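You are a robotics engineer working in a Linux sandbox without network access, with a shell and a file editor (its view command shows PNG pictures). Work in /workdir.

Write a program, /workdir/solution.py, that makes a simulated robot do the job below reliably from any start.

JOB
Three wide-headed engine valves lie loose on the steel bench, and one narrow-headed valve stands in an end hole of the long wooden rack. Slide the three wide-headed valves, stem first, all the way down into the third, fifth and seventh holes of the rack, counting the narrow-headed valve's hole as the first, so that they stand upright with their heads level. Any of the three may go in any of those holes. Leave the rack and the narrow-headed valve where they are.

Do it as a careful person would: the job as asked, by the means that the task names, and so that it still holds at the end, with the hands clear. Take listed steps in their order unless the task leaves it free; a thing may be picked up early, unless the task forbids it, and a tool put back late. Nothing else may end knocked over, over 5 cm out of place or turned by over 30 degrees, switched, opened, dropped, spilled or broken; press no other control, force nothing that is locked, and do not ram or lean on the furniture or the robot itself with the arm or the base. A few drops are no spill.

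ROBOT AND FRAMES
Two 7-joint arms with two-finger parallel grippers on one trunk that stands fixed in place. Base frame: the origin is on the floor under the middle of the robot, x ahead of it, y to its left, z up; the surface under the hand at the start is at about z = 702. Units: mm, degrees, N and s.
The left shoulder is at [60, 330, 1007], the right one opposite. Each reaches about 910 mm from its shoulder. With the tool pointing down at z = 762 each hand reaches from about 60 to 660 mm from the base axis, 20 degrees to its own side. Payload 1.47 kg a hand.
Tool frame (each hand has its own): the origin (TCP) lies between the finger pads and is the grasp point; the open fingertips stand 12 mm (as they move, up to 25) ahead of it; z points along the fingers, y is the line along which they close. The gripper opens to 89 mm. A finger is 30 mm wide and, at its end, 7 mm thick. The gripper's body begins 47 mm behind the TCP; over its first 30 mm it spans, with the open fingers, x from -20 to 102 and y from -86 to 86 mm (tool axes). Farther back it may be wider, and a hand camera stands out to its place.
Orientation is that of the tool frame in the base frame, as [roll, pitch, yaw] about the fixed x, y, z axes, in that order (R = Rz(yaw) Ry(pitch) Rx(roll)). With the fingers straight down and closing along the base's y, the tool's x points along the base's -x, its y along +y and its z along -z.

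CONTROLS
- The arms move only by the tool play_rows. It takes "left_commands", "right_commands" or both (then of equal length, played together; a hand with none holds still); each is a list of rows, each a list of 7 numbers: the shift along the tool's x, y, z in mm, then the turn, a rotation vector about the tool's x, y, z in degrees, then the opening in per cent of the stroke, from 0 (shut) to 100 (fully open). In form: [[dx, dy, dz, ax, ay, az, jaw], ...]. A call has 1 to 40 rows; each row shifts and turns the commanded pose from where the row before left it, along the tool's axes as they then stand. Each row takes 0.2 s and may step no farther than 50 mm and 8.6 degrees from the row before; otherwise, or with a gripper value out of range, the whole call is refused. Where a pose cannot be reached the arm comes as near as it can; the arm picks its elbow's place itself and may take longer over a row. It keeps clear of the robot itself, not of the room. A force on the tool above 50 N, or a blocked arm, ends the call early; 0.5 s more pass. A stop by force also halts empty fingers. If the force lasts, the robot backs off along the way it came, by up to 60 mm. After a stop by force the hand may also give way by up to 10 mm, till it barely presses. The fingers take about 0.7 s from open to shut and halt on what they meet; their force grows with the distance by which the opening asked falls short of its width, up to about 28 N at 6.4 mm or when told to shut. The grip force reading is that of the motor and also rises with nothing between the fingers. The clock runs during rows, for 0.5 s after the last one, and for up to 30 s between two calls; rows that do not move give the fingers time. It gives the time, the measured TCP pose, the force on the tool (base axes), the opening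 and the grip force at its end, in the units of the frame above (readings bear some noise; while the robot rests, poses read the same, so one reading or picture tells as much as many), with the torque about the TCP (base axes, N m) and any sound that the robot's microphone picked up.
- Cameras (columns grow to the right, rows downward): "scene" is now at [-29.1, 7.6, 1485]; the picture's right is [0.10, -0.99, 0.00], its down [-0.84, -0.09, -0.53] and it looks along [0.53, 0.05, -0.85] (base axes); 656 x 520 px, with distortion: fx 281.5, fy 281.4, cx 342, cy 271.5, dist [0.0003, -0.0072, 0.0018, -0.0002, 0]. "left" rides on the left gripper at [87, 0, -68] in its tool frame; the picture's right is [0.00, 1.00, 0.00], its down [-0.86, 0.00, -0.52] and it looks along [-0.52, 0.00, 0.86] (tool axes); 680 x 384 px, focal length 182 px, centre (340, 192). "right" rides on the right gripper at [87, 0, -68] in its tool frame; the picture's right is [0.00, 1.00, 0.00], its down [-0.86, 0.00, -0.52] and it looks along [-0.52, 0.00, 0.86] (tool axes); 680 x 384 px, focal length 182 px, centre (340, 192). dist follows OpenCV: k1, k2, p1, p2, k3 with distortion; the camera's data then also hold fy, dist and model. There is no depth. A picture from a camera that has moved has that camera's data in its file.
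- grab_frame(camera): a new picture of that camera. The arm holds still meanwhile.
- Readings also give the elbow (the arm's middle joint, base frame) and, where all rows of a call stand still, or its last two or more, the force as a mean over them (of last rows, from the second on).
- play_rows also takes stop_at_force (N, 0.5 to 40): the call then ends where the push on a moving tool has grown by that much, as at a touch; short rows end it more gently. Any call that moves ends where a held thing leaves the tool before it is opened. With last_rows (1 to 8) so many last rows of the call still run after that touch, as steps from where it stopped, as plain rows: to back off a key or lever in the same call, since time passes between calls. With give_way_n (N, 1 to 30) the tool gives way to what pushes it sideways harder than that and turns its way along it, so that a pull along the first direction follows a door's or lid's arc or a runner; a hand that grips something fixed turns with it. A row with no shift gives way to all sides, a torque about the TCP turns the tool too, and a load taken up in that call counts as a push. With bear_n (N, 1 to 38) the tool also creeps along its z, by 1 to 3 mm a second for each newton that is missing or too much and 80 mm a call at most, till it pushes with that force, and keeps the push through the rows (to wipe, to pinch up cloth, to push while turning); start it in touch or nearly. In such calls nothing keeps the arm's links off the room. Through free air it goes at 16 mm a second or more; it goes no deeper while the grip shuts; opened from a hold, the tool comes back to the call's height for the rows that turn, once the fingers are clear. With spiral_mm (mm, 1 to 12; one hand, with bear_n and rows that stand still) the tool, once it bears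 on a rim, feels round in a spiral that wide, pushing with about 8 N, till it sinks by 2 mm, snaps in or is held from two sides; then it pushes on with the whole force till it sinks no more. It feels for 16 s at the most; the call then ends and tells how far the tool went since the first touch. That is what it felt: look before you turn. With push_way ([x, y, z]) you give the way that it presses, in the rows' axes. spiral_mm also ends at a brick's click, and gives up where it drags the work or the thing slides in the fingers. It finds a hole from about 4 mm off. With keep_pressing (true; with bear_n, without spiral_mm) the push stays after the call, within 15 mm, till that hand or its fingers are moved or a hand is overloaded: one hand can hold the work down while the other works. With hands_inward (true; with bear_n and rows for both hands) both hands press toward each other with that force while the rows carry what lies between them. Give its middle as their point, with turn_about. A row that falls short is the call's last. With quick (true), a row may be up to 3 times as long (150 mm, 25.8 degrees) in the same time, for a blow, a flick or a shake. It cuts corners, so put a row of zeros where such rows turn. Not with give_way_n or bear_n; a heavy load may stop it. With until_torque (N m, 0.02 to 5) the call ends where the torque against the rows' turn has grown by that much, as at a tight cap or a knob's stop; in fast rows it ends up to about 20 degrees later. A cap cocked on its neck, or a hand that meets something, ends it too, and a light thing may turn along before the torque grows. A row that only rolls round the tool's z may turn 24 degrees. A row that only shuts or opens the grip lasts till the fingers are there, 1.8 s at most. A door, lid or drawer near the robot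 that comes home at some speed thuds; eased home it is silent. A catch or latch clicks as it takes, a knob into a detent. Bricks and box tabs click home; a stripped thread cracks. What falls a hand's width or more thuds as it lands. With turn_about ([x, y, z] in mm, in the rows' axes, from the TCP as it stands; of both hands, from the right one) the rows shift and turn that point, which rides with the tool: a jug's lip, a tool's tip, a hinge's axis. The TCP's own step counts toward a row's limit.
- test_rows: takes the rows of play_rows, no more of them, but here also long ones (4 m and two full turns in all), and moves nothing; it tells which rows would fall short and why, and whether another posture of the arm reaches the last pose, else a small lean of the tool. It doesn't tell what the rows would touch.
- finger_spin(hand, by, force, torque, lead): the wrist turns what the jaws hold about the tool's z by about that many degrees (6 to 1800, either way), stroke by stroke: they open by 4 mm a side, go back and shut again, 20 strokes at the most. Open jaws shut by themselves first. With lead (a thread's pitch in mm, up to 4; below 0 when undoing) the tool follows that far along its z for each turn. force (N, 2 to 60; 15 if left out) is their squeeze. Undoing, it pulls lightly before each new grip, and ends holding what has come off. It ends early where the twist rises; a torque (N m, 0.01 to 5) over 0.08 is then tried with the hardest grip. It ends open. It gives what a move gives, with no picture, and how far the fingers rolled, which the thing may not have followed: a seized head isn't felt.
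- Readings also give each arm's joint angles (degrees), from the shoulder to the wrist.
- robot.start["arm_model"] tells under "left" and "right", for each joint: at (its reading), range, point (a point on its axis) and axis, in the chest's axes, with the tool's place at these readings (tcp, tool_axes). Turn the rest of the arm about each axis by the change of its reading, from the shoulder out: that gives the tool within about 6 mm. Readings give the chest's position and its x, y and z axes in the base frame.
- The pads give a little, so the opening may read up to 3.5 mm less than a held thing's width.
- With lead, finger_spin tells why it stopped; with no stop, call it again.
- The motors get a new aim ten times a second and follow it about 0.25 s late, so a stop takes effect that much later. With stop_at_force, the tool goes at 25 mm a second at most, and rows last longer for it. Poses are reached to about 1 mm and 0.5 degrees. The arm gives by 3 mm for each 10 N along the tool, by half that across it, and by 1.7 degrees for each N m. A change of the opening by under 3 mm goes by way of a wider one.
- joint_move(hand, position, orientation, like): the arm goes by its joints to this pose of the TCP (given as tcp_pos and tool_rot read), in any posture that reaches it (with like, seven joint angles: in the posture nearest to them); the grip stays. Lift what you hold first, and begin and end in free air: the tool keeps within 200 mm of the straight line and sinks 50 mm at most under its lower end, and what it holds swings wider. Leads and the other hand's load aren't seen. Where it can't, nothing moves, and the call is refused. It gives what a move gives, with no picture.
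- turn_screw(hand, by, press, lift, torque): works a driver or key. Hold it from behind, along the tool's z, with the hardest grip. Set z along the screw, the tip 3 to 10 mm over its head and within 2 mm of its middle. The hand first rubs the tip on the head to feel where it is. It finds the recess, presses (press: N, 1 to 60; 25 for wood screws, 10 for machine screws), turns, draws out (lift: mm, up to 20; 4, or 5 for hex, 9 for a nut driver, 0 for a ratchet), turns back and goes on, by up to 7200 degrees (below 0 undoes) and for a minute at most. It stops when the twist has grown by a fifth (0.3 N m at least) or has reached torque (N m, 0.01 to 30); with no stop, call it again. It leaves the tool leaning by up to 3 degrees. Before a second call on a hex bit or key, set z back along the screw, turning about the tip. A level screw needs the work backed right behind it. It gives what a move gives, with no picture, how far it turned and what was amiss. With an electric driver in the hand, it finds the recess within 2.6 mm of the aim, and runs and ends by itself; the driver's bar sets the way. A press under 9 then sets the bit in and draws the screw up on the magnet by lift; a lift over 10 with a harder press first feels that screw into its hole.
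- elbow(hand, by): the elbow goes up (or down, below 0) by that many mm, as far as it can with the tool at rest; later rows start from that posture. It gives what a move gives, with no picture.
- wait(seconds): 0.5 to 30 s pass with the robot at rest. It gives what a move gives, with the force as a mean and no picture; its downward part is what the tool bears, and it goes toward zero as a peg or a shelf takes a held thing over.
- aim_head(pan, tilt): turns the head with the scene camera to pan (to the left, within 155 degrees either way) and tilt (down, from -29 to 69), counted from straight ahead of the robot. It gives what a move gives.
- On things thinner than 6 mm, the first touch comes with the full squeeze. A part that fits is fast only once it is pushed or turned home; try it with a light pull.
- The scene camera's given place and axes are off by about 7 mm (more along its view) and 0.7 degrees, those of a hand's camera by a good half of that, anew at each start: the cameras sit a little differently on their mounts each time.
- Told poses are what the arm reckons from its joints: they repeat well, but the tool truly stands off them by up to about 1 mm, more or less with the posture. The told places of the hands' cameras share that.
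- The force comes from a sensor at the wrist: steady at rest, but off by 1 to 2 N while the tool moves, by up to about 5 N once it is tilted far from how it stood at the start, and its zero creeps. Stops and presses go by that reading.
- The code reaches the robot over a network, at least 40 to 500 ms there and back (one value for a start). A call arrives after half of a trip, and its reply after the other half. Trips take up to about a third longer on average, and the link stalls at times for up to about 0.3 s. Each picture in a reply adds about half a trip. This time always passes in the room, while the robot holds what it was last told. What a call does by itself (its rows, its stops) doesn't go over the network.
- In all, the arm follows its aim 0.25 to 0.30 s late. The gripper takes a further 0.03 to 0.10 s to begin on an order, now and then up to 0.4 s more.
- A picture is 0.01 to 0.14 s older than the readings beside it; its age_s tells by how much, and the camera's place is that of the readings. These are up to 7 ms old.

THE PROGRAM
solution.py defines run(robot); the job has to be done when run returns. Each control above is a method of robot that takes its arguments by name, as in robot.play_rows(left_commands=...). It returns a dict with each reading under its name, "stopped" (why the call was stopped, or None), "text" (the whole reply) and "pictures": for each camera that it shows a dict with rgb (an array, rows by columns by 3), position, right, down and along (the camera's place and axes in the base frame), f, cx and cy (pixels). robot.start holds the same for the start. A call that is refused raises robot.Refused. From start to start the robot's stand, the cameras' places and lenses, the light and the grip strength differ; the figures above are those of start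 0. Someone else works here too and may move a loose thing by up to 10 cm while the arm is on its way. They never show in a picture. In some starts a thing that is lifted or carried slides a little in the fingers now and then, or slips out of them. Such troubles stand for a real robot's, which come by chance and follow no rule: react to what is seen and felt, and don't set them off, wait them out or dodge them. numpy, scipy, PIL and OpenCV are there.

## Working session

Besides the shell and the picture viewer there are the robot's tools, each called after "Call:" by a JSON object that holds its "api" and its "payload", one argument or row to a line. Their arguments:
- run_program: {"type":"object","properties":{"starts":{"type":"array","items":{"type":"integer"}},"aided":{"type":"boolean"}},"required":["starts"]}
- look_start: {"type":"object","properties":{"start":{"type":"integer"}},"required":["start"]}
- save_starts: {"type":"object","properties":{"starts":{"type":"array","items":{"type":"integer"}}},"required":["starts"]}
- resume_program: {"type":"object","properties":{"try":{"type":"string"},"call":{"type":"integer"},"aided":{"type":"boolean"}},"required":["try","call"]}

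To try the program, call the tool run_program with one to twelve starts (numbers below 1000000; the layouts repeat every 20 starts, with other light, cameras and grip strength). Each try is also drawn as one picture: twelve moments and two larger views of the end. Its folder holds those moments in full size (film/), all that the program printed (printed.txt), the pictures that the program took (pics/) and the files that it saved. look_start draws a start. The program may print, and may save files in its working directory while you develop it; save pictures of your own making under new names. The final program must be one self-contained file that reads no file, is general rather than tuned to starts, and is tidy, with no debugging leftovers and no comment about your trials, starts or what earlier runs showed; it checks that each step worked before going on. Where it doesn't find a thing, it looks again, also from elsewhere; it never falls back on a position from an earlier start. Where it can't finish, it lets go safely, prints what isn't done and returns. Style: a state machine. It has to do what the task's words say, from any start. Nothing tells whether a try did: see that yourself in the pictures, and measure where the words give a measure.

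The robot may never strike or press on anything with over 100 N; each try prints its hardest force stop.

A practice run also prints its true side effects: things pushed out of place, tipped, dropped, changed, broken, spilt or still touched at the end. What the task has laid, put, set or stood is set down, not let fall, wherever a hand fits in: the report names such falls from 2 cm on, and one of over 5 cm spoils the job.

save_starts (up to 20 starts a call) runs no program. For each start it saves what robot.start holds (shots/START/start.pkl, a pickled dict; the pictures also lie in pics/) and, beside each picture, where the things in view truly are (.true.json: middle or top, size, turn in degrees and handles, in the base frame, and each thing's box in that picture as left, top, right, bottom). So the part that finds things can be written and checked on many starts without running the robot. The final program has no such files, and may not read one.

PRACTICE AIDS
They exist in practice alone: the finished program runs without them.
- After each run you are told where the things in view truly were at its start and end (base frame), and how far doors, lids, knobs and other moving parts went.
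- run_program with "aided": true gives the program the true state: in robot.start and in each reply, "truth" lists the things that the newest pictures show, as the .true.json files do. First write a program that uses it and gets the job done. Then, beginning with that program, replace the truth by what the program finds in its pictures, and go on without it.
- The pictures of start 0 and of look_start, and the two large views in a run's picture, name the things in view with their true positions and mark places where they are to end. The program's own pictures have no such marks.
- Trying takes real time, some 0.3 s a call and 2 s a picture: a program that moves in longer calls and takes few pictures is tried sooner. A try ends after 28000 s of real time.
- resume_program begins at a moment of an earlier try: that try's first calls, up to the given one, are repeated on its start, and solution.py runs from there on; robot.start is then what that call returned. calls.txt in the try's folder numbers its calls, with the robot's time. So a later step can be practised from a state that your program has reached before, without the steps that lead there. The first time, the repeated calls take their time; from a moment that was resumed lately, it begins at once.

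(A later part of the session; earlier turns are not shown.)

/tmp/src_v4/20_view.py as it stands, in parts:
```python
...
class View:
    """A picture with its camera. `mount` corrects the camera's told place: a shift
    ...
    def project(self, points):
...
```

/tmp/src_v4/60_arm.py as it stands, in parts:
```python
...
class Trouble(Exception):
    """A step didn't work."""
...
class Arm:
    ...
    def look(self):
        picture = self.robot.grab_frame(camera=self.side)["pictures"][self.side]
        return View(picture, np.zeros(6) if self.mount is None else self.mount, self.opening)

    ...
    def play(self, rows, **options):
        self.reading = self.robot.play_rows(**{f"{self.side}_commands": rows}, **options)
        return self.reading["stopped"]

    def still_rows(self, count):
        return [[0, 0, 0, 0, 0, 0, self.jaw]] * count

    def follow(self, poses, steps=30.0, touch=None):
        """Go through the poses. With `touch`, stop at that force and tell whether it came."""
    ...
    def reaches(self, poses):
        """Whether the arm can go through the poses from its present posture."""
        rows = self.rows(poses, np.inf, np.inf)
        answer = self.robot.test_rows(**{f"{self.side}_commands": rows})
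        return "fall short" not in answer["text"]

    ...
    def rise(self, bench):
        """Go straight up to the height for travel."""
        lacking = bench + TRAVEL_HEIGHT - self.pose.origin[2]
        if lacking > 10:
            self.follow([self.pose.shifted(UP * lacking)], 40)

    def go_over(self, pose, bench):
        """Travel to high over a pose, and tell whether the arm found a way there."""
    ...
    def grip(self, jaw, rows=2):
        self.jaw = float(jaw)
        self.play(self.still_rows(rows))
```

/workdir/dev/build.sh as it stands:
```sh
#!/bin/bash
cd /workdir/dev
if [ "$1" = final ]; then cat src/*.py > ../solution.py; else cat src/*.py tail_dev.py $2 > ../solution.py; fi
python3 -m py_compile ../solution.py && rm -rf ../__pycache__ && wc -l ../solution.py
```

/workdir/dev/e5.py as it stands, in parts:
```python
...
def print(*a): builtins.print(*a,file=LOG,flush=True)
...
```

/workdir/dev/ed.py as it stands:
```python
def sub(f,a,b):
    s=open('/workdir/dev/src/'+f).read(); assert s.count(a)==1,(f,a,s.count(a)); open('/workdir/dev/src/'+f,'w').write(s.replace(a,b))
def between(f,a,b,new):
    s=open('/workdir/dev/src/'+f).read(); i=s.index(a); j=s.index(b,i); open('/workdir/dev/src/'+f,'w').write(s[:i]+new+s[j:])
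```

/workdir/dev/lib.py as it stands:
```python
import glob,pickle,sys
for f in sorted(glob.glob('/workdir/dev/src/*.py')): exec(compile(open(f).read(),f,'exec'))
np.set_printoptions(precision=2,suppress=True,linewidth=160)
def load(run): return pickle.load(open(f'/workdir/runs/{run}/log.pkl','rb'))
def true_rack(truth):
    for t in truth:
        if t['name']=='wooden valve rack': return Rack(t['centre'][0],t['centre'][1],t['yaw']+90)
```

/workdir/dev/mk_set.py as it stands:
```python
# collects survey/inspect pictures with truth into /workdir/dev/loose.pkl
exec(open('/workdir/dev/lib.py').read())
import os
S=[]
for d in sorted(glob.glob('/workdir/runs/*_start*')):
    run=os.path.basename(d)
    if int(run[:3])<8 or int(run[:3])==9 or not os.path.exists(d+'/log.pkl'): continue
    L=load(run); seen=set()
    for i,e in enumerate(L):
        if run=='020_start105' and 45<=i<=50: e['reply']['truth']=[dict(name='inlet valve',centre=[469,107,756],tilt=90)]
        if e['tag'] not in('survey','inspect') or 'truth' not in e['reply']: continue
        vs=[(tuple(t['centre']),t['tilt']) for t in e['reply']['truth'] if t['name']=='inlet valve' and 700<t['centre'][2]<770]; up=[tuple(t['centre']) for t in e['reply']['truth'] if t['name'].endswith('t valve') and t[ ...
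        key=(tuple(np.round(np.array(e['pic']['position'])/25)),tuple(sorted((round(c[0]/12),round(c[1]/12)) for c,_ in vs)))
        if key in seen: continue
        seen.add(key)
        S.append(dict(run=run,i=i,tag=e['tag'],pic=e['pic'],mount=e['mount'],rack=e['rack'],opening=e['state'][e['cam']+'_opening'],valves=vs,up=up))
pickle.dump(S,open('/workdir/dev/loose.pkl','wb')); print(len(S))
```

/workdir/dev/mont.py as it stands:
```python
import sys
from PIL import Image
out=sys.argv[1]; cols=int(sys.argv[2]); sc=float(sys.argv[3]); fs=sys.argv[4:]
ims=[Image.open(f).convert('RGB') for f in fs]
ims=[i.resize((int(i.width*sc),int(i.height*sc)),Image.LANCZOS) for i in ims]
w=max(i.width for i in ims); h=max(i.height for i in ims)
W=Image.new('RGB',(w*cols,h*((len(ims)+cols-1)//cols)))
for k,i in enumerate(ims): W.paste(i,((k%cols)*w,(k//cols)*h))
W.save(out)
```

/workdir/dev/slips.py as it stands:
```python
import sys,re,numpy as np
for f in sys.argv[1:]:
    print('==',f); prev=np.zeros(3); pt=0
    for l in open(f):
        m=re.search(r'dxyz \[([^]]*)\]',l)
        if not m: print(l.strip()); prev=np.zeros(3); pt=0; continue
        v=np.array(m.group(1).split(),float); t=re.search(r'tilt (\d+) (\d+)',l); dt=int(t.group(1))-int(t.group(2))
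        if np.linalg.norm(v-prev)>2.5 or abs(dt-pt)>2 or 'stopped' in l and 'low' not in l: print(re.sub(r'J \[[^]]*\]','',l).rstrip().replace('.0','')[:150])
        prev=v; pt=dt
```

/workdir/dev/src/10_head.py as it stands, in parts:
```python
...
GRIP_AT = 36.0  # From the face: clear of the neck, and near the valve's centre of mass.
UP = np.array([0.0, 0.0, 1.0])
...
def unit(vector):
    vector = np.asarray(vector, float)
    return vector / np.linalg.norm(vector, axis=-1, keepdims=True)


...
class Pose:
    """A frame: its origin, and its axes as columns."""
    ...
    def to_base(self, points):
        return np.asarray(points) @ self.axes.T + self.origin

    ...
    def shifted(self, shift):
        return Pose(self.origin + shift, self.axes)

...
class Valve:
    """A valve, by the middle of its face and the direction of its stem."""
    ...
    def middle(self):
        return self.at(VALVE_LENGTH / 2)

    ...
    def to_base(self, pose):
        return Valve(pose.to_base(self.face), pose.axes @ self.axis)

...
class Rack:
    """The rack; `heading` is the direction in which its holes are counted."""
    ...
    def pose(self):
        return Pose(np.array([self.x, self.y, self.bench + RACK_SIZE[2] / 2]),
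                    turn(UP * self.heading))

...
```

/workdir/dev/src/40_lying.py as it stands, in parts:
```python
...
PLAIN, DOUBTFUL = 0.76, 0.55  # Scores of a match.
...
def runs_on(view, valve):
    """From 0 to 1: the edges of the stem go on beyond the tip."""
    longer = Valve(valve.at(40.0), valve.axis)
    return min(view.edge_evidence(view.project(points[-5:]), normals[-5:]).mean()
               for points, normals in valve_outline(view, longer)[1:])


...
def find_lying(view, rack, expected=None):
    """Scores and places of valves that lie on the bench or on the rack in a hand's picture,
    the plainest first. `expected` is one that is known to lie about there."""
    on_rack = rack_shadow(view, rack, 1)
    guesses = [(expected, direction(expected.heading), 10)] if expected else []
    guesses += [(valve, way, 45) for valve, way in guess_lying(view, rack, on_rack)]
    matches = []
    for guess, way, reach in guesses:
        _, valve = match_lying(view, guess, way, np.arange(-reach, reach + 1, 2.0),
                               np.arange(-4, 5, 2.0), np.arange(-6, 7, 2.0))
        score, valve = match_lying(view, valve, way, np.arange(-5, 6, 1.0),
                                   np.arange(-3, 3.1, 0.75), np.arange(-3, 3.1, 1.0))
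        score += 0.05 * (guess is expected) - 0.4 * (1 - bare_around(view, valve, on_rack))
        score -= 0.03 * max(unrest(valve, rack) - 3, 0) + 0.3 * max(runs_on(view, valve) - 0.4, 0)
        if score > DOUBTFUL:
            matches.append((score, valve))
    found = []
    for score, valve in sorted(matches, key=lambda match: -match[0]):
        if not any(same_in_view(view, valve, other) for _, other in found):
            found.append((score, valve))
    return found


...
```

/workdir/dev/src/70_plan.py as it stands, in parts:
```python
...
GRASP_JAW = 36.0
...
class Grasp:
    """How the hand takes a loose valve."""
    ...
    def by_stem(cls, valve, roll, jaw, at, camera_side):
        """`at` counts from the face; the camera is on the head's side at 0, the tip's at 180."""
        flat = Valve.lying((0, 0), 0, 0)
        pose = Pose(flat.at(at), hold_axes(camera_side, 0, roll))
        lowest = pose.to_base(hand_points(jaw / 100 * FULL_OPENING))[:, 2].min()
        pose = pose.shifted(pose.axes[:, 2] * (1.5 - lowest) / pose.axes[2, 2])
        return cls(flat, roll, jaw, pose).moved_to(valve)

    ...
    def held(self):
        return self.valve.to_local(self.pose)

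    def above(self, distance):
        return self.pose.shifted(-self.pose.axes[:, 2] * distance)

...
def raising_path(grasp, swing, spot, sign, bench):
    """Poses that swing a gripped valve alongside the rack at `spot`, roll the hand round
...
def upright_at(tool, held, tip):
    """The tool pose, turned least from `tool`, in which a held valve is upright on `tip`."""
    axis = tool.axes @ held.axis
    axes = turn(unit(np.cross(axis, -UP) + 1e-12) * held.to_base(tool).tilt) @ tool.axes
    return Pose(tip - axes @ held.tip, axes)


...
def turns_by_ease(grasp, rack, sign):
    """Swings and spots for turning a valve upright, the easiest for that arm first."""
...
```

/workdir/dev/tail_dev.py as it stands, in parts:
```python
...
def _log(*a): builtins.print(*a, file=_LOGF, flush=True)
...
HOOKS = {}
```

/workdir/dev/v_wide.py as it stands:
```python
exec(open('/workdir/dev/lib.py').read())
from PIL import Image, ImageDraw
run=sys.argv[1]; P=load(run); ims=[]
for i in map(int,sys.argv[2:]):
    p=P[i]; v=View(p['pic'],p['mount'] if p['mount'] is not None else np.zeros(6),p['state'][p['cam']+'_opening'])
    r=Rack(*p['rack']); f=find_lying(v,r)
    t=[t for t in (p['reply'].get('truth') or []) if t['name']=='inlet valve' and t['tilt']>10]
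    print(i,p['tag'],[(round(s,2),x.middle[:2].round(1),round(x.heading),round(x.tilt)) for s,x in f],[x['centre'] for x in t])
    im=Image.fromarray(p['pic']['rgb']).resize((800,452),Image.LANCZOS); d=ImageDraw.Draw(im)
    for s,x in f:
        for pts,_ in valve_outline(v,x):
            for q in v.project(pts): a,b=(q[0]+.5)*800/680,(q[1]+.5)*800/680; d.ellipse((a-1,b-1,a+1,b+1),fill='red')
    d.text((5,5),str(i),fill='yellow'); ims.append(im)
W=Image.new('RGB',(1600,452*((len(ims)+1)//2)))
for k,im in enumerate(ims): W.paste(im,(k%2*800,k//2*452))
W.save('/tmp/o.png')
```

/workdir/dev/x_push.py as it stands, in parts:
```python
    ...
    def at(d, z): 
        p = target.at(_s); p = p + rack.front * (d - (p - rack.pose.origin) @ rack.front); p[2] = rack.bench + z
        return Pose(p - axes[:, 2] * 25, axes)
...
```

```bash
cd /workdir/dev; python3 - <<'E'
s=open('mk_set.py').read()
s=s.replace("        if e['tag'] not in","        if run=='024_start108' and 60<=i<=87: e['reply']['truth']=[dict(name='inlet valve',centre=[560,-184,767],tilt=180)]+[dict(name='inlet valve',centre=[480,y,775],tilt=0) for y in (-26,-122)]\n        if e['tag'] not in",1)
open('mk_set.py','w').write(s)
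E
python3 mk_set.py; python3 - <<'E'
import pickle,collections,numpy as np
S=pickle.load(open('/workdir/dev/loose.pkl','rb'))
c=collections.Counter((s['run'],tuple(int(x) for x in v),t) for s in S for v,t in s['valves'] if t>86 or t<80)
for k,n in c.items(): print(k,n)
E
time python3 t_loose.py 024_start108
```

```text
867
('011_start3', (416, -69, 738), 60) 16
('011_start6', (391, -78, 738), 60) 11
('011_start6', (393, -76, 738), 60) 25
('012_start6', (419, 77, 738), 60) 9
('012_start6', (409, 23, 738), 60) 7
('012_start8', (394, -21, 738), 60) 8
('020_start105', (469, 107, 756), 90) 6
('021_start0', (420, 80, 738), 60) 13
('021_start0', (404, -190, 738), 60) 5
('022_start11', (556, 84, 767), 180) 14
('022_start14', (418, -148, 738), 60) 6
('022_start6', (353, 9, 723), 92) 7
('023_start10', (643, 215, 725), 93) 33
('023_start10', (593, 9, 738), 60) 28
('023_start11', (535, -40, 738), 60) 2
('023_start13', (345, -90, 723), 91) 3
('023_start13', (359, 70, 723), 92) 6
('023_start13', (347, 148, 725), 93) 3
('023_start13', (433, 132, 748), 115) 33
('023_start3', (499, -42, 760), 79) 3
('023_start3', (500, -44, 759), 79) 18
('024_start108', (560, -184, 767), 180) 7
Counter({'hidden': 4, 'MISS': 3, 'FALSE': 2, 'false': 2}) time 4.074373272285714Traceback (most recent call last):
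  File "/workdir/dev/t_loose.py", line 24, in <module>
    print('err',np.percentile([o[3][0] for r,_ in R for o in r if o[0]=='hit'],[50,90,100]))
                ~~~~~~~~~~~~~^^^^^^^^^^^^^^^^^^^^^^^^^^^^^^^^^^^^^^^^^^^^^^^^^^^^^^^^^^^^^^
    return _quantile_unchecked(
        a, q, axis, out, overwrite_input, method, keepdims, weights)
    return _ureduce(a,
                    func=_quantile_ureduce_func,
    ...<5 lines>...
                    overwrite_input=overwrite_input,
                    method=method)
    r = func(a, **kwargs)
    result = _quantile(arr,
                       quantiles=q,
    ...<2 lines>...
                       out=out,
                       weights=wgt)
    slices_having_nans = np.isnan(arr[-1, ...])
                                  ~~~^^^^^^^^^
IndexError: index -1 is out of bounds for axis 0 with size 0

real	0m16.012s
user	0m28.539s
sys	0m1.179s
```

```bash
cd /workdir/dev; cat > t_show.py <<'E'
"""t_show.py RUN idx..: prints what find_lying sees"""
exec(open('/workdir/dev/lib.py').read())
run=sys.argv[1]; P=load(run)
for i in map(int,sys.argv[2:]):
    p=P[i]; v=View(p['pic'],p['mount'],p['state'][p['cam']+'_opening']); r=Rack(*p['rack'])
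    print(i,p['tag'],v.pose.origin.round(),[(round(float(s),2),x.middle.round().astype(int).tolist(),round(x.heading),round(x.tilt),round(float(runs_on(v,x)),1)) for s,x in find_lying(v,r)])
E
python3 t_show.py 024_start108 60 61 62 63 64 68 69 70 71 72 73 80 124
```

```text
60 survey [ 486.   -1. 1041.] [(0.58, [477, 208, 742], -93, 109, 0.2)]
61 survey [ 338.   -4. 1041.] []
62 survey [ 472.  219. 1041.] [(0.64, [482, -177, 754], -88, 75, 0.3), (0.62, [482, -54, 764], 92, 83, 0.6)]
63 survey [ 472. -222. 1042.] []
64 survey [ 477.   96. 1041.] [(0.92, [563, -196, 767], -75, 180, 0.3), (0.59, [597, 360, 714], -179, 83, 0.0)]
68 survey [ 483.   -2. 1031.] []
69 survey [ 343.   -5. 1032.] [(0.56, [526, -159, 748], 145, 117, 0.1), (0.56, [567, 107, 737], 22, 60, 0.0)]
70 survey [ 469. -222. 1032.] []
71 survey [ 466.  218. 1031.] [(0.63, [215, 210, 713], 101, 83, 0.3), (0.61, [483, -53, 763], 92, 83, 0.6)]
72 survey [ 485. -108. 1032.] [(0.91, [564, -197, 766], -46, 180, 0.0), (0.79, [477, 272, 713], -92, 83, 0.2)]
73 survey [ 482.   96. 1032.] [(0.94, [565, -198, 766], -76, 180, 0.1), (0.61, [853, -73, 713], 178, 83, 0.3), (0.6, [597, 359, 713], -178, 83, 0.1), (0.59, [693, -97, 713], 11, 83, 0.3), (0.56, [481, -124, 763], -89, 83, 0.1)]
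80 inspect [ 579. -126.  868.] [(0.74, [566, -196, 766], -101, 180, 0.3)]
124 inspect [ 579. -127.  868.] [(0.77, [565, -197, 766], -100, 180, 0.3)]
```

```bash
cd /workdir/dev; sed -i 's/\[560,-184,767\]/[564,-197,767]/' mk_set.py; python3 mk_set.py; time python3 t_loose.py 024_start108,022_start11,023_start13 | cut -c1-170
```

```text
867
Counter({'hit': 100, 'hidden': 65, 'false': 33, 'weak': 14, 'MISS': 13, 'FALSE': 2}) time 3.6701834242
err [ 1.99  6.43 11.88]
022_start11 12 s [ 340   -2 1034] | MISS [556  84 767] t180
022_start11 15 s [ 480   98 1034] | MISS [556  84 767] t180
022_start11 16 s [ 479 -103 1034] | MISS [556  84 767] t180
022_start11 24 s [ 339   -2 1034] | MISS [556  84 767] t180
022_start11 26 s [ 467 -222 1034] | weak [ 353 -208  714] t83 s0.59
022_start11 27 s [ 480   98 1034] | MISS [556  84 767] t180
022_start11 28 s [ 479 -103 1034] | MISS [556  84 767] t180
023_start13 15 s [ 340   -2 1034] | weak [ 354 -123  714] t83 s0.75 ; false [702 -91 713] t83 s0.66
023_start13 19 s [ 470 -223 1034] | MISS [359  70 723] t92
023_start13 23 s [ 484   -2 1035] | MISS [347 148 725] t93 ; false [345 154 713] t83 s0.74
023_start13 24 s [ 340   -2 1034] | MISS [347 148 725] t93 ; FALSE [344 152 713] t83 s0.85
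023_start13 25 i [333  64 944] | MISS [347 148 725] t93 ; FALSE [342 150 713] t83 s0.79
023_start13 27 s [ 340   -2 1034] | weak [608  45 714] t83 s0.75
023_start13 35 s [ 340   -2 1034] | false [341   9 767] t180 s0.75 ; false [700 -92 713] t83 s0.72
023_start13 37 i [338  85 870] | weak [353  57 714] t83 s0.62
023_start13 41 s [ 468  218 1035] | weak [433 132 748] t115 s0.74
023_start13 42 s [ 480 -102 1034] | weak [433 132 748] t115 s0.62
023_start13 43 s [ 479   98 1035] | weak [433 132 748] t115 s0.67
023_start13 52 s [ 340   -2 1035] | weak [608  45 714] t83 s0.74 ; MISS [433 132 748] t115 ; false [445 136 754] t75 s0.75
023_start13 56 s [ 479   98 1035] | weak [433 132 748] t115 s0.67
023_start13 76 s [ 470  217 1034] | weak [433 132 748] t115 s0.74
023_start13 78 s [ 481   97 1034] | weak [433 132 748] t115 s0.65
023_start13 88 s [ 471  216 1035] | weak [433 132 748] t115 s0.73
023_start13 89 s [ 468 -222 1035] | MISS [433 132 748] t115
023_start13 90 s [ 481   97 1034] | weak [433 132 748] t115 s0.65
024_start108 61 s [ 340   -3 1035] | MISS [ 564 -197  767] t180
024_start108 80 i [ 579 -123  870] | weak [ 564 -197  767] t180 s0.74
real	2m32.944s
user	4m49.179s
sys	0m6.262s
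```

```bash
cd /workdir/dev; python3 v_wide.py 022_start11 11 12 15 16 | cut -c1-300; cp /tmp/o.png /tmp/o1.png; python3 v_wide.py 023_start13 35 41 42 52 | cut -c1-300;  cp /tmp/o.png /tmp/o2.png; python3 mont.py /tmp/o.png 1 0.85 /tmp/o1.png /tmp/o2.png
```

```text
11 survey [(np.float32(0.95), array([355. ,  -2.9]), 2, 83), (np.float32(0.87), array([ 353.8, -122.9]), 2, 83), (np.float32(0.61), array([250.3,  98.6]), 76, 83), (np.float64(0.55), array([482.6, 212.3]), -92, 117)] [[556.0, 84.0, 767.0], [354.0, -3.0, 714.0], [354.0, -123.0, 714.0]]
12 survey [(np.float32(0.89), array([351.7,  -2.3]), 2, 83), (np.float32(0.8), array([ 353.3, -123.9]), 2, 83)] [[556.0, 84.0, 767.0], [354.0, -3.0, 714.0], [354.0, -123.0, 714.0]]
15 survey [(np.float32(0.6), array([598.6, 360.2]), 179, 83), (np.float32(0.59), array([691.4, -96.1]), 11, 83)] [[556.0, 84.0, 767.0], [354.0, -3.0, 714.0], [354.0, -123.0, 714.0]]
16 survey [(np.float32(0.73), array([480.4, 271. ]), -87, 83)] [[556.0, 84.0, 767.0], [354.0, -3.0, 714.0], [354.0, -123.0, 714.0]]
35 survey [(np.float32(0.92), array([352.7,  57.5]), 81, 83), (np.float32(0.83), array([604.8,  45.6]), 147, 83), (np.float32(0.78), array([432.1, 132.7]), 9, 117), (np.float32(0.75), array([341. ,   9.3]), 73, 180), (np.float32(0.72), array([700.2, -92.1]), 178, 83), (np.float32(0.63), array([343.4
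41 survey [(np.float32(0.86), array([351.5,  55.1]), 84, 83), (np.float64(0.74), array([431.6, 132.3]), 11, 117)] [[608.0, 45.0, 714.0], [353.0, 57.0, 714.0], [433.0, 132.0, 748.0]]
42 survey [(np.float32(0.77), array([481.3, 264.5]), -88, 83), (np.float32(0.76), array([604.4,  46. ]), 146, 83), (np.float64(0.62), array([430.3, 129.4]), 9, 117)] [[608.0, 45.0, 714.0], [353.0, 57.0, 714.0], [433.0, 132.0, 748.0]]
52 survey [(np.float32(0.75), array([445.3, 135.8]), -166, 75), (np.float32(0.74), array([603.8,  41. ]), 152, 83)] [[608.0, 45.0, 714.0], [433.0, 132.0, 748.0]]
```

View /tmp/o.png

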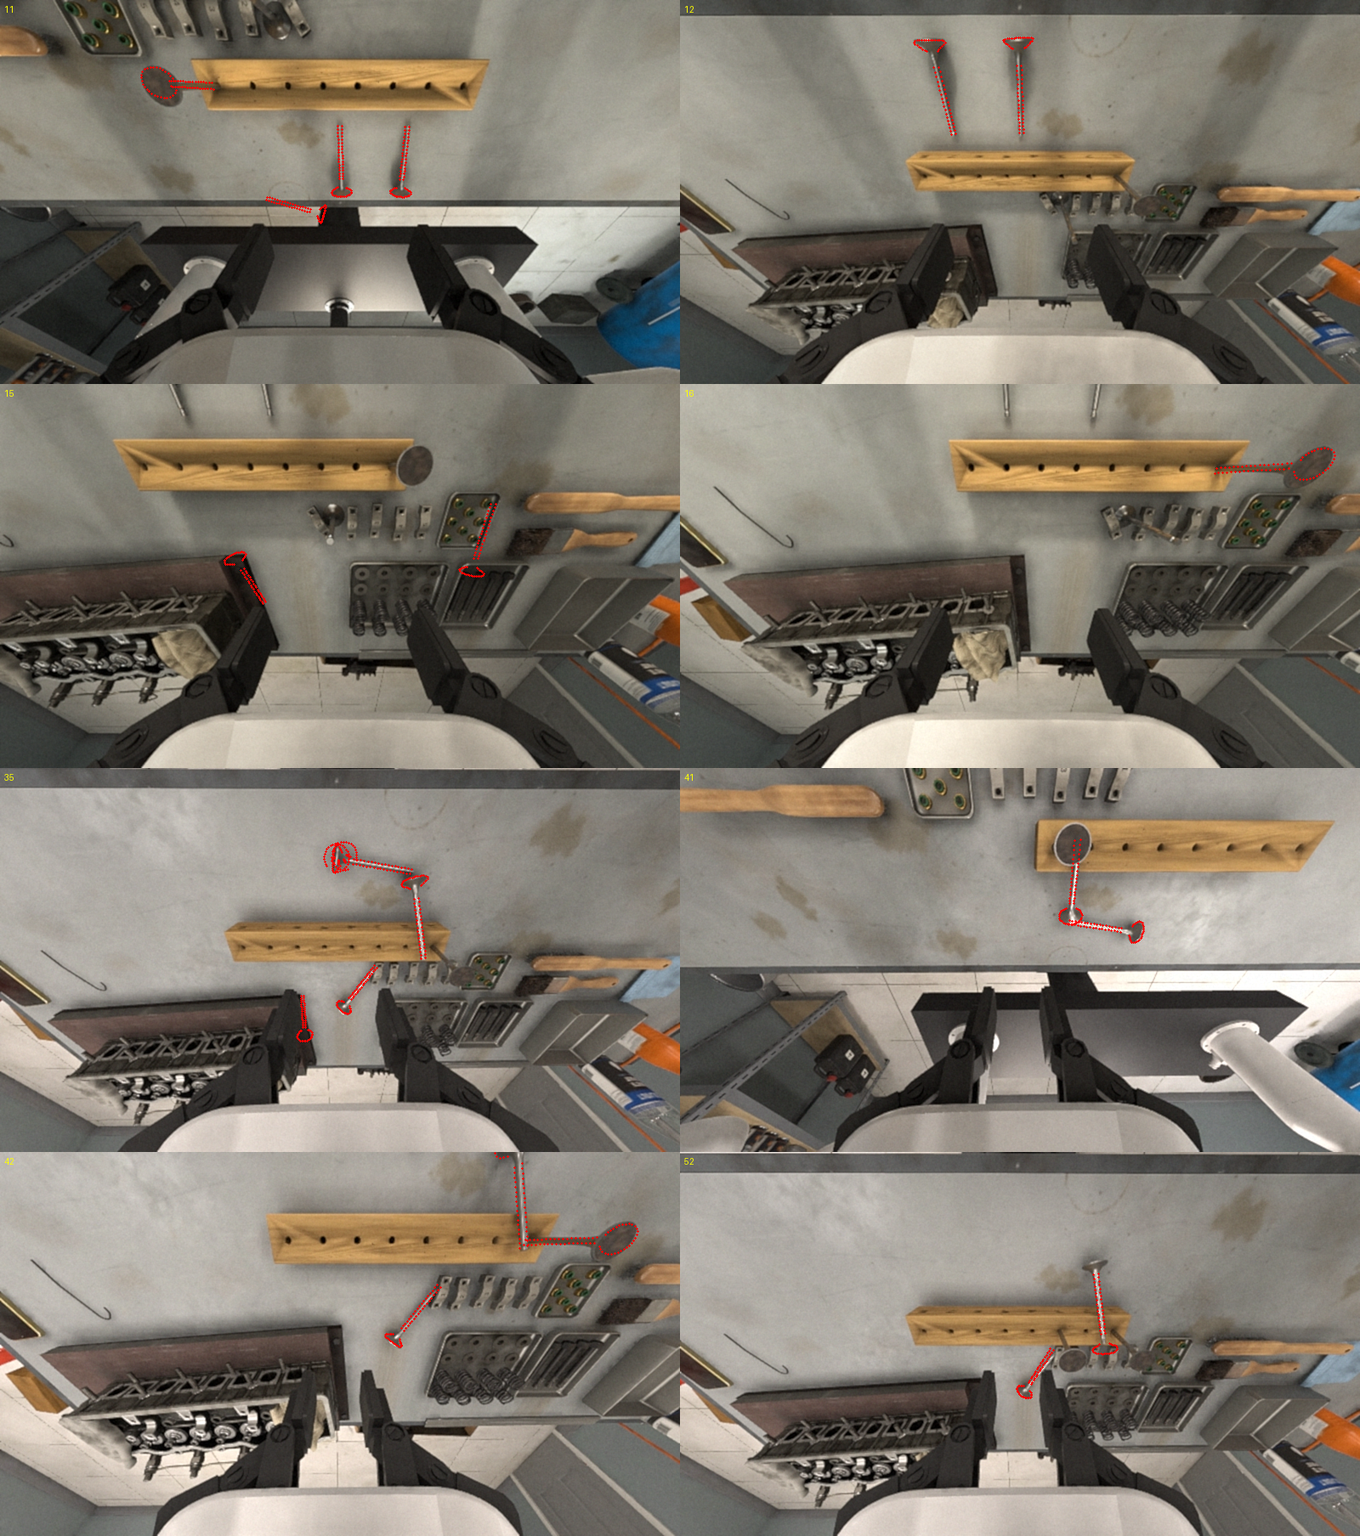

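```bash
cd /workdir/dev; cat > /tmp/e.py <<'E'
exec(open('/workdir/dev/ed.py').read())
sub('40_lying.py','''        if score > DOUBTFUL:
            matches''','''        end_on = np.linalg.norm(view.project(valve.tip) - view.project(valve.face)) < 22
        if score > DOUBTFUL and not end_on:
            matches''')
E
python3 /tmp/e.py; ./build.sh dev; awk '$0~/ 5[78][0-9]\.[0-9]/' ../runs/024_start108/calls.txt | cut -c1-100 | tail -12; sed -n 1,3p ../runs/024_start108/calls.txt | cut -c1-200
```

```text
1717 ../solution.py
223 572.0 s play_rows
224 573.3 s play_rows
225 573.7 s grab_frame
226 576.4 s play_rows
227 578.4 s play_rows
228 578.8 s grab_frame
229 581.2 s play_rows
230 583.4 s play_rows
231 586.9 s joint_move
232 588.0 s play_rows
233 588.4 s grab_frame
1 5.0 s joint_move
2 6.2 s play_rows
3 10.8 s joint_move
```

Call:
{"api": "resume_program", "payload": {
  "try": "runs/024_start108",
  "call": 230,
  "aided": true
}}

```text
start 108: the program ran to its end; ended at 1197 s after 249 calls; force stops 0; side effects: cam cap was pushed out of place; picture: runs/025_start108/film.png
truly, at the start (base frame, mm): inlet valve middle [354.0, 117.0, 714.0], turned -64.0 degrees; rack hole 3 top [480.0, 70.0, 710.0], turned 180.0 degrees; inlet valve middle [354.0, -3.0, 714.0], turned -64.0 degrees; rack hole 5 top [480.0, -26.0, 710.0], turned 180.0 degrees; inlet valve middle [354.0, -123.0, 714.0], turned -64.0 degrees; rack hole 7 top [480.0, -122.0, 710.0], turned 180.0 degrees; exhaust valve middle [480.0, 166.0, 775.0], turned 180.0 degrees; wooden valve rack middle [480.0, -2.0, 727.0], turned 180.0 degrees; cam bearing cap middle [563.0, 159.0, 713.0], turned 179.0 degrees; cam bearing cap middle [568.0, 201.0, 713.0], turned -179.0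 degrees; cam bearing cap middle [566.0, 243.0, 713.0], turned -178.0 degrees; valve stem seal middle [534.0, 296.0, 712.0], turned 180.0 degrees; cam bearing cap middle [567.0, 117.0, 713.0], turned 179.0 degrees; valve stem seal middle [565.0, 296.0, 712.0], turned 180.0 degrees; cream rag middle [752.0, -171.0, 838.0], its own corners [[763.0, -120.0, 820.0], [694.0, -145.0, 843.0], [739.0, -211.0, 815.0], [801.0, -175.0, 834.0]], 53% lying open; valve stem seal middle [549.0, 320.0, 712.0], turned 180.0 degrees
truly, at the end (base frame, mm): inlet valve middle [482.0, 70.0, 775.0], turned 60.0 degrees; rack hole 3 top [480.0, 70.0, 710.0], turned 180.0 degrees; inlet valve middle [479.0, -26.0, 775.0], turned 8.0 degrees; rack hole 5 top [480.0, -26.0, 710.0], turned 180.0 degrees; inlet valve middle [479.0, -122.0, 775.0], turned -128.0 degrees; rack hole 7 top [480.0, -122.0, 710.0], turned 180.0 degrees; exhaust valve middle [480.0, 166.0, 775.0], turned 180.0 degrees; wooden valve rack middle [480.0, -2.0, 727.0], turned 180.0 degrees; cam bearing cap middle [563.0, 31.0, 713.0], turned -37.0 degrees; cam bearing cap middle [582.0, 127.0, 713.0], turned 157.0 degrees; cam bearing cap middle [563.0, 159.0, 713.0], turned 179.0 degrees; cam bearing cap middle [568.0, 201.0, 713.0], turned -179.0 degrees; wire hook middle [560.0, -575.0, 704.0], turned -155.0 degrees; cam bearing cap middle [566.0, 243.0, 713.0], turned -178.0 degrees; spring retainer middle [670.0, 142.0, 710.0], turned 180.0 degrees; cream rag middle [752.0, -171.0, 838.0], its own corners [[763.0, -120.0, 820.0], [694.0, -145.0, 843.0], [739.0, -211.0, 815.0], [801.0, -175.0, 834.0]], 53% lying open
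truly, parts that move: fifth valve guide slides from 0 (shut) to 1 (open) mm: 0 at the start, 0 to 0 on the way, 0 at the end; sixth valve guide slides from 0 (shut) to 1 (open) mm: 0 at the start, 0 to 0 on the way, 0 at the end; fourth valve guide slides from 0 (shut) to 1 (open) mm: 0 at the start, 0 to 0 on the way, 0 at the end; seventh valve guide slides from 0 (shut) to 1 (open) mm: 0 at the start, 0 to 0 on the way, 0 at the end; second valve guide slides from 0 (shut) to 1 (open) mm: 0 at the start, 0 to 0 on the way, 0 at the end; third valve guide slides from 0 (shut) to 1 (open) mm: 0 at the start, 0 to 0 on the way, 0 at the end
Done: the three wide-headed valves stand in holes 3, 5 and 7.
```

```bash
cd /workdir/dev; python3 - <<'E'
n=0
for l in open('/workdir/runs/025_start108/log.txt'):
    if 'test:' in l: n+=1; continue
    if n: print('   tests short',n); n=0
    print(l.rstrip()[:190])
E
```

```text
592 locate>CALIBRATE p0-0 cpu0
609 calibrate>SURVEY p1-3 cpu1 left rack 479.8 -2.1 270.0 702.1 mount [-1.1  1.4 -6.8 -0.2 -0.2  0. ]
649 survey>CHOOSE p4-8 cpu17 filled [] lying [641.6  76.9]h7 [364.6 -45.3]h80 [ 563.6 -196.5]h-73t180
   REFUSED joint_move it found no way there; nothing moved
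655 inspect>CHOOSE p9-8 cpu0 [ 563.6 -196.5] h-73 t180 INDIRECT roll 0 jaw 36.0 hole 7 true [565.0, -197.0, 767.0] t180
665 inspect>PLAN p9-9 cpu3 [642.6  74.5] h7 t83 INDIRECT roll 0 jaw 36.0 hole 7 true [645.0, 75.0, 714.0] t83
690 take>MOVE p10-9 cpu0
   stop: stopped in row 38 (left hand): the force on the tool changed by as much as was asked; the  [338.9, 54.9, 727.8] [1.1, 0.0, -0.4]
711 move_into_open>SURVEY p10-9 cpu0
752 survey>CHOOSE p10-14 cpu17 filled [] lying [365.5 -44.8]h79 [ 562.6 -196.3]h-77t180 [357.5  57.5]h7
   REFUSED joint_move it found no way there; nothing moved
758 inspect>CHOOSE p15-14 cpu0 [ 562.6 -196.3] h-77 t180 INDIRECT roll 0 jaw 36.0 hole 7 true [565.0, -197.0, 767.0] t180
762 choose>CALIBRATE p15-14 cpu0
778 calibrate>SURVEY p15-17 cpu1 right rack 480.1 -2.7 270.1 701.2 mount [-0.6  2.2  3.3  0.3 -0.   0.1]
791 survey>CHOOSE p18-19 cpu7 filled [] lying [364.6 -43.4]h78 [357.3  56.3]h7 [ 565.1 -198.4]h-43t180
806 inspect>PLAN p20-20 cpu3 [ 565.6 -196.8] h-38 t180 INDIRECT roll 0 jaw 36.0 hole 3 true [565.0, -197.0, 767.0] t180
826 take>MOVE p21-20 cpu0
   stop: stopped in row 7 (right hand): the held thing left the tool; the commanded pose is now the [528.6, -194.5, 887.9] [-0.1, 0.3, 0.6]
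828 move_into_open TROUBLE the valve slipped out of the fingers pics 21-20
830 recover>SURVEY p21-20 cpu0
845 survey>CHOOSE p21-22 cpu6 filled [] lying [364.3 -42.9]h78 [357.   56.3]h7 [ 585.2 -104.8]h80
863 inspect>PLAN p23-23 cpu3 [ 585.9 -107.7] h77 t83 INDIRECT roll 0 jaw 36.0 hole 3 true [587.0, -105.0, 714.0] t83
887 take>MOVE p24-23 cpu0
   stop: stopped in row 22 (right hand): the force on the tool changed by as much as was asked; the [352.8, -156.8, 758.2] [0.6, 0.0, -0.8]
905 move_into_open>SURVEY p24-23 cpu0
910 survey>CHOOSE p24-24 cpu3 filled [] lying [365.4 -42.1]h80 [356.4  56.4]h7 [ 366.2 -126.5]h64
929 inspect>PLAN p25-25 cpu2 [354.  58.] h8 t83 direct roll 0 jaw 36.0 hole 3 true [356.0, 57.0, 714.0] t83
939 take>RAISE p26-26 cpu0 face [34.6  0.   3.9] tip [-95.2   0.   21.5] mid [355.1  57.7 716. ] tilt 82.7 true [356.0, 58.0, 714.0] t83
947 turn_upright>CARRY p27-26 cpu0  J [  44   32   33  145 -122   93  165]
951 carry>ALIGN p27-27 cpu0 face [34.6  2.   5.3] tip [-95.5   1.8  20.5] mid [480.5  69.4 841.6] tilt 0.1 true [482.0, 72.0, 840.0] t0
953 align>INSERT p28-29 cpu0 face [33.9  2.2  5.9] tip [-96.2   1.8  20.9] mid [478.5  67.3 841.5] tilt 0.3 true [479.0, 70.0, 840.0] t0 mouth [479.1  67.4] off [-0.9 -1.9]
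   stop: stopped in row 27 (right hand): the force on the tool changed by as much as was asked; the [469.9, 66.6, 808.9] [1.2, 0.3, 0.3]
961 insert>RELEASE p30-30 cpu0 face [34.6  2.1  5.4] tip [-95.6   1.4  20.2] mid [479.4  67.3 777.2] tilt 0.2 true [481.0, 70.0, 776.0] t1 J [  35   37   24  133 -139   83  160]
971 release>SURVEY p31-31 cpu0 true [482.0, 70.0, 775.0] t0
976 survey>CHOOSE p32-32 cpu5 filled [3] lying [365.7 -42.3]h78 [ 367.1 -127.3]h64
1002 inspect>PLAN p33-33 cpu2 [ 367.2 -125.7] h63 t83 direct roll 0 jaw 36.0 hole 7 true [367.0, -124.0, 714.0] t83
1006 plan>CHOOSE p34-33 cpu0
1020 inspect>PLAN p34-34 cpu2 [364.5 -43.3] h78 t83 direct roll 0 jaw 24 hole 7 true [364.0, -42.0, 714.0] t83
1030 take>RAISE p35-35 cpu0 face [34.3  0.   4. ] tip [-95.7   0.   20.5] mid [364.9 -42.3 716.4] tilt 83.2 true [365.0, -43.0, 714.0] t83
1036 turn_upright>CARRY p36-35 cpu0  J [  29   42   48  143 -130  104  157]
1040 carry>ALIGN p36-36 cpu0 face [34.2  0.5  5.3] tip [-96.    0.   19.8] mid [ 480.3 -121.8  841.4] tilt 0.4 true [482.0, -122.0, 842.0] t0
1042 align>INSERT p37-38 cpu0 face [33.8  0.2  5.4] tip [-96.4  -0.3  19.8] mid [ 477.3 -122.7  842. ] tilt 0.1 true [479.0, -123.0, 843.0] t1 mouth [ 477.8 -121.9] off [-2.5  0.7]
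   stop: stopped in row 28 (left hand): the force on the tool changed by as much as was asked; the  [469.6, -119.9, 807.2] [2.4, 2.8, 1.3]
1050 insert>RELEASE p39-39 cpu0 face [34.2  0.5  5.2] tip [-96.1  -0.5  18.9] mid [ 477.9 -122.3  775.1] tilt 0.3 true [480.0, -123.0, 776.0] t1 J [  24   48   40  124 -144   90  149]
1056 release>RESEAT p40-40 cpu0 true [482.0, -119.0, 776.0] t4
1063 reseat>ALIGN p41-40 cpu0
1063 align>INSERT p41-41 cpu0 face [34.5  0.5  8.2] tip [-95.9   0.   20.9] mid [ 479.2 -122.1  839.8] tilt 0.7 true [481.0, -122.0, 841.0] t0 mouth [ 477.5 -121.7] off [-2.7  0.9]
   stop: stopped in row 28 (left hand): the force on the tool changed by as much as was asked; the  [466.2, -118.6, 806.2] [2.6, 2.6, 1.3]
1071 insert>RELEASE p42-42 cpu0 face [34.9  0.6  8.2] tip [-95.5  -0.1  21.2] mid [ 477.3 -121.9  774.6] tilt 0.2 true [479.0, -122.0, 776.0] t0 J [  25   48   39  125 -144   90  149]
1076 release>RESEAT p43-43 cpu0 true [483.0, -119.0, 776.0] t5
1084 reseat>ALIGN p44-43 cpu0
1086 align>INSERT p44-45 cpu0 face [29.5  0.4 11.2] tip [-101.4   -0.1   16.1] mid [ 478.  -122.5  841.9] tilt 0.1 true [479.0, -123.0, 843.0] t0 mouth [ 477.5 -121.8] off [-2.7  0.8]
   stop: stopped in row 27 (left hand): the force on the tool changed by as much as was asked; the  [465.6, -118.8, 811.1] [2.2, 3.0, 0.9]
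1094 insert>RELEASE p46-46 cpu0 face [29.2  0.6 11.5] tip [-101.7    0.2   16.6] mid [ 477.5 -121.7  774.3] tilt 0.2 true [479.0, -122.0, 776.0] t0 J [  27   49   38  125 -145   94  151]
1104 release>SURVEY p47-47 cpu0 true [479.0, -122.0, 775.0] t0
1109 survey>CHOOSE p48-48 cpu5 filled [3, 7] lying [ 365.8 -126.1]h64
1128 inspect>PLAN p49-49 cpu2 [ 367.5 -125.8] h63 t83 direct roll 0 jaw 36.0 hole 5 true [367.0, -124.0, 714.0] t83
1139 take>RAISE p50-50 cpu0 face [34.2 -0.   4. ] tip [-95.7   0.   21.1] mid [ 367.9 -124.8  716. ] tilt 82.7 true [368.0, -125.0, 714.0] t83
1145 turn_upright>CARRY p51-50 cpu0  J [  46   42   36  127 -123   94  154]
1149 carry>ALIGN p51-51 cpu0 face [30.7  0.3 17.6] tip [-100.3   -0.3   17.4] mid [479.7 -26.8 842. ] tilt 0.0 true [482.0, -27.0, 842.0] t0
1151 align>INSERT p52-53 cpu0 face [29.   0.3 19.4] tip [-102.    -0.4   18.1] mid [477.1 -24.8 841.3] tilt 0.1 true [478.0, -25.0, 842.0] t1 mouth [477.6 -25.6] off [-2.5  1. ]
   stop: stopped in row 27 (left hand): the force on the tool changed by as much as was asked; the  [459.8, -21.3, 810.7] [2.4, 2.6, 1.0]
1160 insert>RELEASE p54-54 cpu0 face [29.3  0.3 18.8] tip [-101.7   -1.2   17.3] mid [477.7 -25.7 774.7] tilt 0.4 true [479.0, -27.0, 776.0] t1 J [  36   38   22  140 -143   96  167]
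1165 release>RESEAT p55-55 cpu0 true [481.0, -23.0, 776.0] t4
1173 reseat>ALIGN p56-55 cpu0
1173 align>INSERT p56-56 cpu0 face [35.   0.3 12.5] tip [-96.   -0.    9.6] mid [478.  -26.2 841.5] tilt 0.7 true [480.0, -27.0, 842.0] t0 mouth [476.8 -25.2] off [-3.3  1.4]
   stop: stopped in row 27 (left hand): the force on the tool changed by as much as was asked; the  [466.1, -22.6, 804.0] [2.5, 2.8, 1.2]
1181 insert>RELEASE p57-57 cpu0 face [36.2  0.4 12.6] tip [-94.7  -0.9   9.1] mid [477.2 -25.5 775. ] tilt 0.6 true [479.0, -26.0, 775.0] t0 J [  35   40   21  139 -144   96  167]
1192 release>SURVEY p58-58 cpu0 true [479.0, -26.0, 775.0] t0
1196 survey>FINISH p59-59 cpu0 filled [3, 5, 7] lying
```

View /workdir/runs/025_start108/film.png

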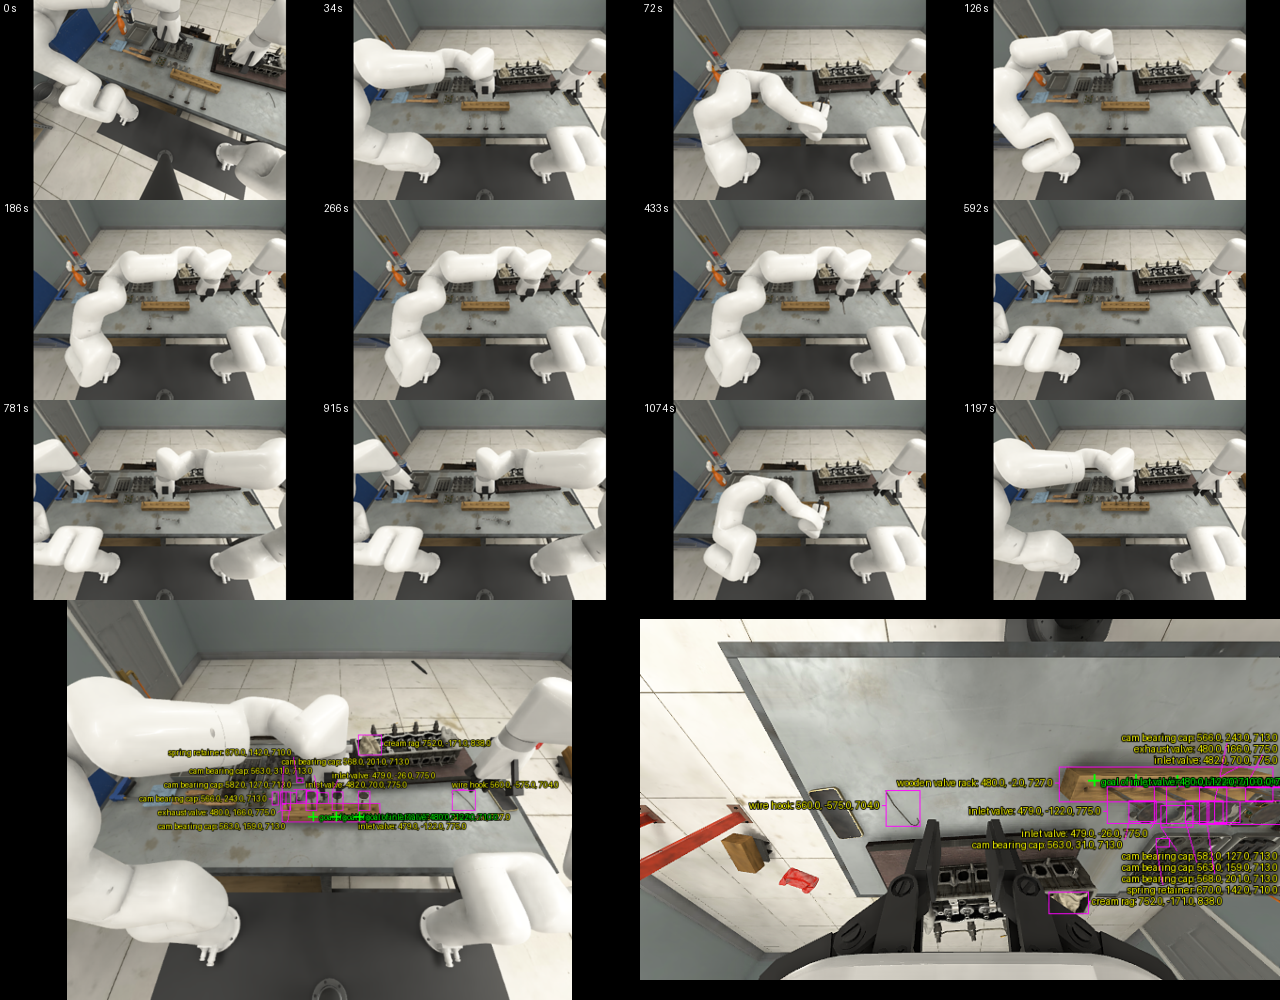

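```bash
cd /workdir/dev; python3 - <<'E'
exec(open('/workdir/dev/lib.py').read())
P=load('025_start108')
for i in (1,2,3,4,9,10,11,21):
    print(i,P[i]['tag'],[(t['centre'],t['yaw']) for t in P[i]['reply']['truth'] if 'cap' in t['name'] and t['centre'][1]<140])
E
grep -n " 8[012][0-9]\.[0-9] s" ../runs/025_start108/calls.txt
```

```text
1 calibrate [([563.0, 31.0, 713.0], -37.0), ([582.0, 127.0, 713.0], 157.0)]
2 calibrate [([563.0, 31.0, 713.0], -37.0), ([582.0, 127.0, 713.0], 157.0)]
3 calibrate [([563.0, 31.0, 713.0], -37.0), ([582.0, 127.0, 713.0], 157.0)]
4 survey [([563.0, 31.0, 713.0], -37.0), ([582.0, 127.0, 713.0], 157.0)]
9 inspect [([582.0, 127.0, 713.0], 157.0), ([563.0, 31.0, 713.0], -37.0)]
10 survey [([563.0, 31.0, 713.0], -37.0), ([582.0, 127.0, 713.0], 157.0)]
11 survey [([563.0, 31.0, 713.0], -37.0), ([582.0, 127.0, 713.0], 157.0)]
21 survey [([563.0, 31.0, 713.0], -37.0), ([582.0, 127.0, 713.0], 157.0)]
317:317 800.5 s play_rows
318:318 800.9 s test_rows
319:319 805.9 s play_rows
320:320 806.3 s grab_frame
321:321 811.2 s play_rows
322:322 813.8 s joint_move
323:323 814.9 s play_rows
324:324 815.8 s test_rows
325:325 824.5 s play_rows
326:326 826.2 s play_rows
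327:327 828.4 s play_rows
```

```bash
cd /workdir/dev; cat x_push.py | head -50; cat > x_face.py <<'E'

# harness: stands valves on their faces (or topples them onto the rack) before the job
_done=[]
def _setup(job):
    if _done: return
    _done.append(1); arm,rack=job.arm,job.rack
    seed=int(abs(job.robot.start['left_tcp_pos'][0]*10)); rng=np.random.default_rng(seed)
    plans=[(-rng.uniform(62,85),rng.uniform(-190,-40),False),(rng.uniform(85,125),rng.uniform(-20,110),True)]
    if seed%2: plans[1]=(rng.uniform(70,160),rng.uniform(-100,200),False)
    valves=sorted(job.lying,key=lambda v:v.middle[1])[:2]
    for valve,(ahead,aside,topple) in zip(valves,plans):
        g=Grasp.by_stem(valve,0,GRASP_JAW,88,180)
        fake=Valve(valve.at(88+GRIP_AT),-valve.axis); fg=Grasp(fake,0,GRASP_JAW,g.pose); held=g.held
        arm.grip(GRASP_JAW); arm.go_over(g.pose,rack.bench); arm.follow([g.above(60)]); path=None
        for swing,spot in turns_by_ease(fg,rack,arm.sign)[:16]:
            p=[q.shifted(UP*25) for q in raising_path(fg,swing,spot,arm.sign,rack.bench)]
            if arm.reaches([g.pose,*p[::2],p[-1]]): path=p; break
        if not path: _log('SETUP no path'); arm.rise(rack.bench); continue
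        arm.follow([g.above(6),g.pose],[5,2],touch=4); arm.grip(0); arm.follow(path)
        rev=Valve(held.tip,-held.axis); at=np.array([rack.x-ahead,rack.y+aside,rack.bench])
        here=arm.pose.to_base(rev.tip)
        arm.follow([upright_at(arm.pose,rev,p) for p in (np.append(here[:2],rack.bench+75),at+UP*75,at+UP*15)])
        arm.follow([upright_at(arm.pose,rev,at-UP*8)],2,touch=3); arm.grip(14,4); arm.grip(60,4)
        arm.follow([arm.pose.shifted(-unit(arm.pose.axes[:,2]*(1,1,0))*45)],10)
        if topple:
            arm.grip(0); tip=at+UP*100
            arm.follow([Pose(tip+rack.front*40,arm.pose.axes),Pose(tip-rack.front*62,arm.pose.axes)],6)
            arm.play(arm.still_rows(5)); arm.grip(36)
        arm.rise(rack.bench); arm.look()
        _log('SETUP',at,topple,[(t['centre'],t['tilt']) for t in job.robot.truth if t['name']=='inlet valve'])
    raise Trouble('set up')
HOOKS['choose']=_setup
E
./build.sh dev x_face.py; python3 slips.py 2>/dev/null | tail -30
```

```text
# ---- stress: lay the valve against the rack's face
import random
_rng = random.Random()
_n = [0]
_plain = Job.turn_upright
def _turn(self):
    arm, rack = self.arm, self.rack
    if _n[0] >= N_PUSH or _n[0] > 2 * len(self.filled) + 1: return _plain(self)
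    _n[0] += 1
    along = direction(rack.heading); beside = (self.valve.middle - rack.pose.origin) @ along
    h = heading_of(-rack.front) + arm.sign * _rng.choice((84, 88, 90, 80))
    target = Valve.lying(rack.pose.origin + 88 * rack.front + (beside + _rng.uniform(-15, 15)) * along, h, rack.bench)
    path = moving_path(self.grasp, target, 10)
    arm.follow(path); self.set_down(self.grasp.moved_to(target).pose); arm.rise(self.bench)
    arm.grip(0)
    axes = hold_axes(heading_of(-rack.front), -20)
    def at(d, z): 
        p = target.at(_s); p = p + rack.front * (d - (p - rack.pose.origin) @ rack.front); p[2] = rack.bench + z
        return Pose(p - axes[:, 2] * 25, axes)
    _s = _rng.uniform(35, 55)
    arm.travel(at(125, 245)); arm.follow([at(125, 8)])
    arm.follow([at(80, 8), at(64, 8)], [3, 2], touch=2)
    arm.follow([at(100, 12), at(100, 60)], 10)
    _log('   INDUCED push')
    raise Trouble('induced')
Job.turn_upright = _turn
N_PUSH = 5
MOST_TROUBLES = 20
1749 ../solution.py
```

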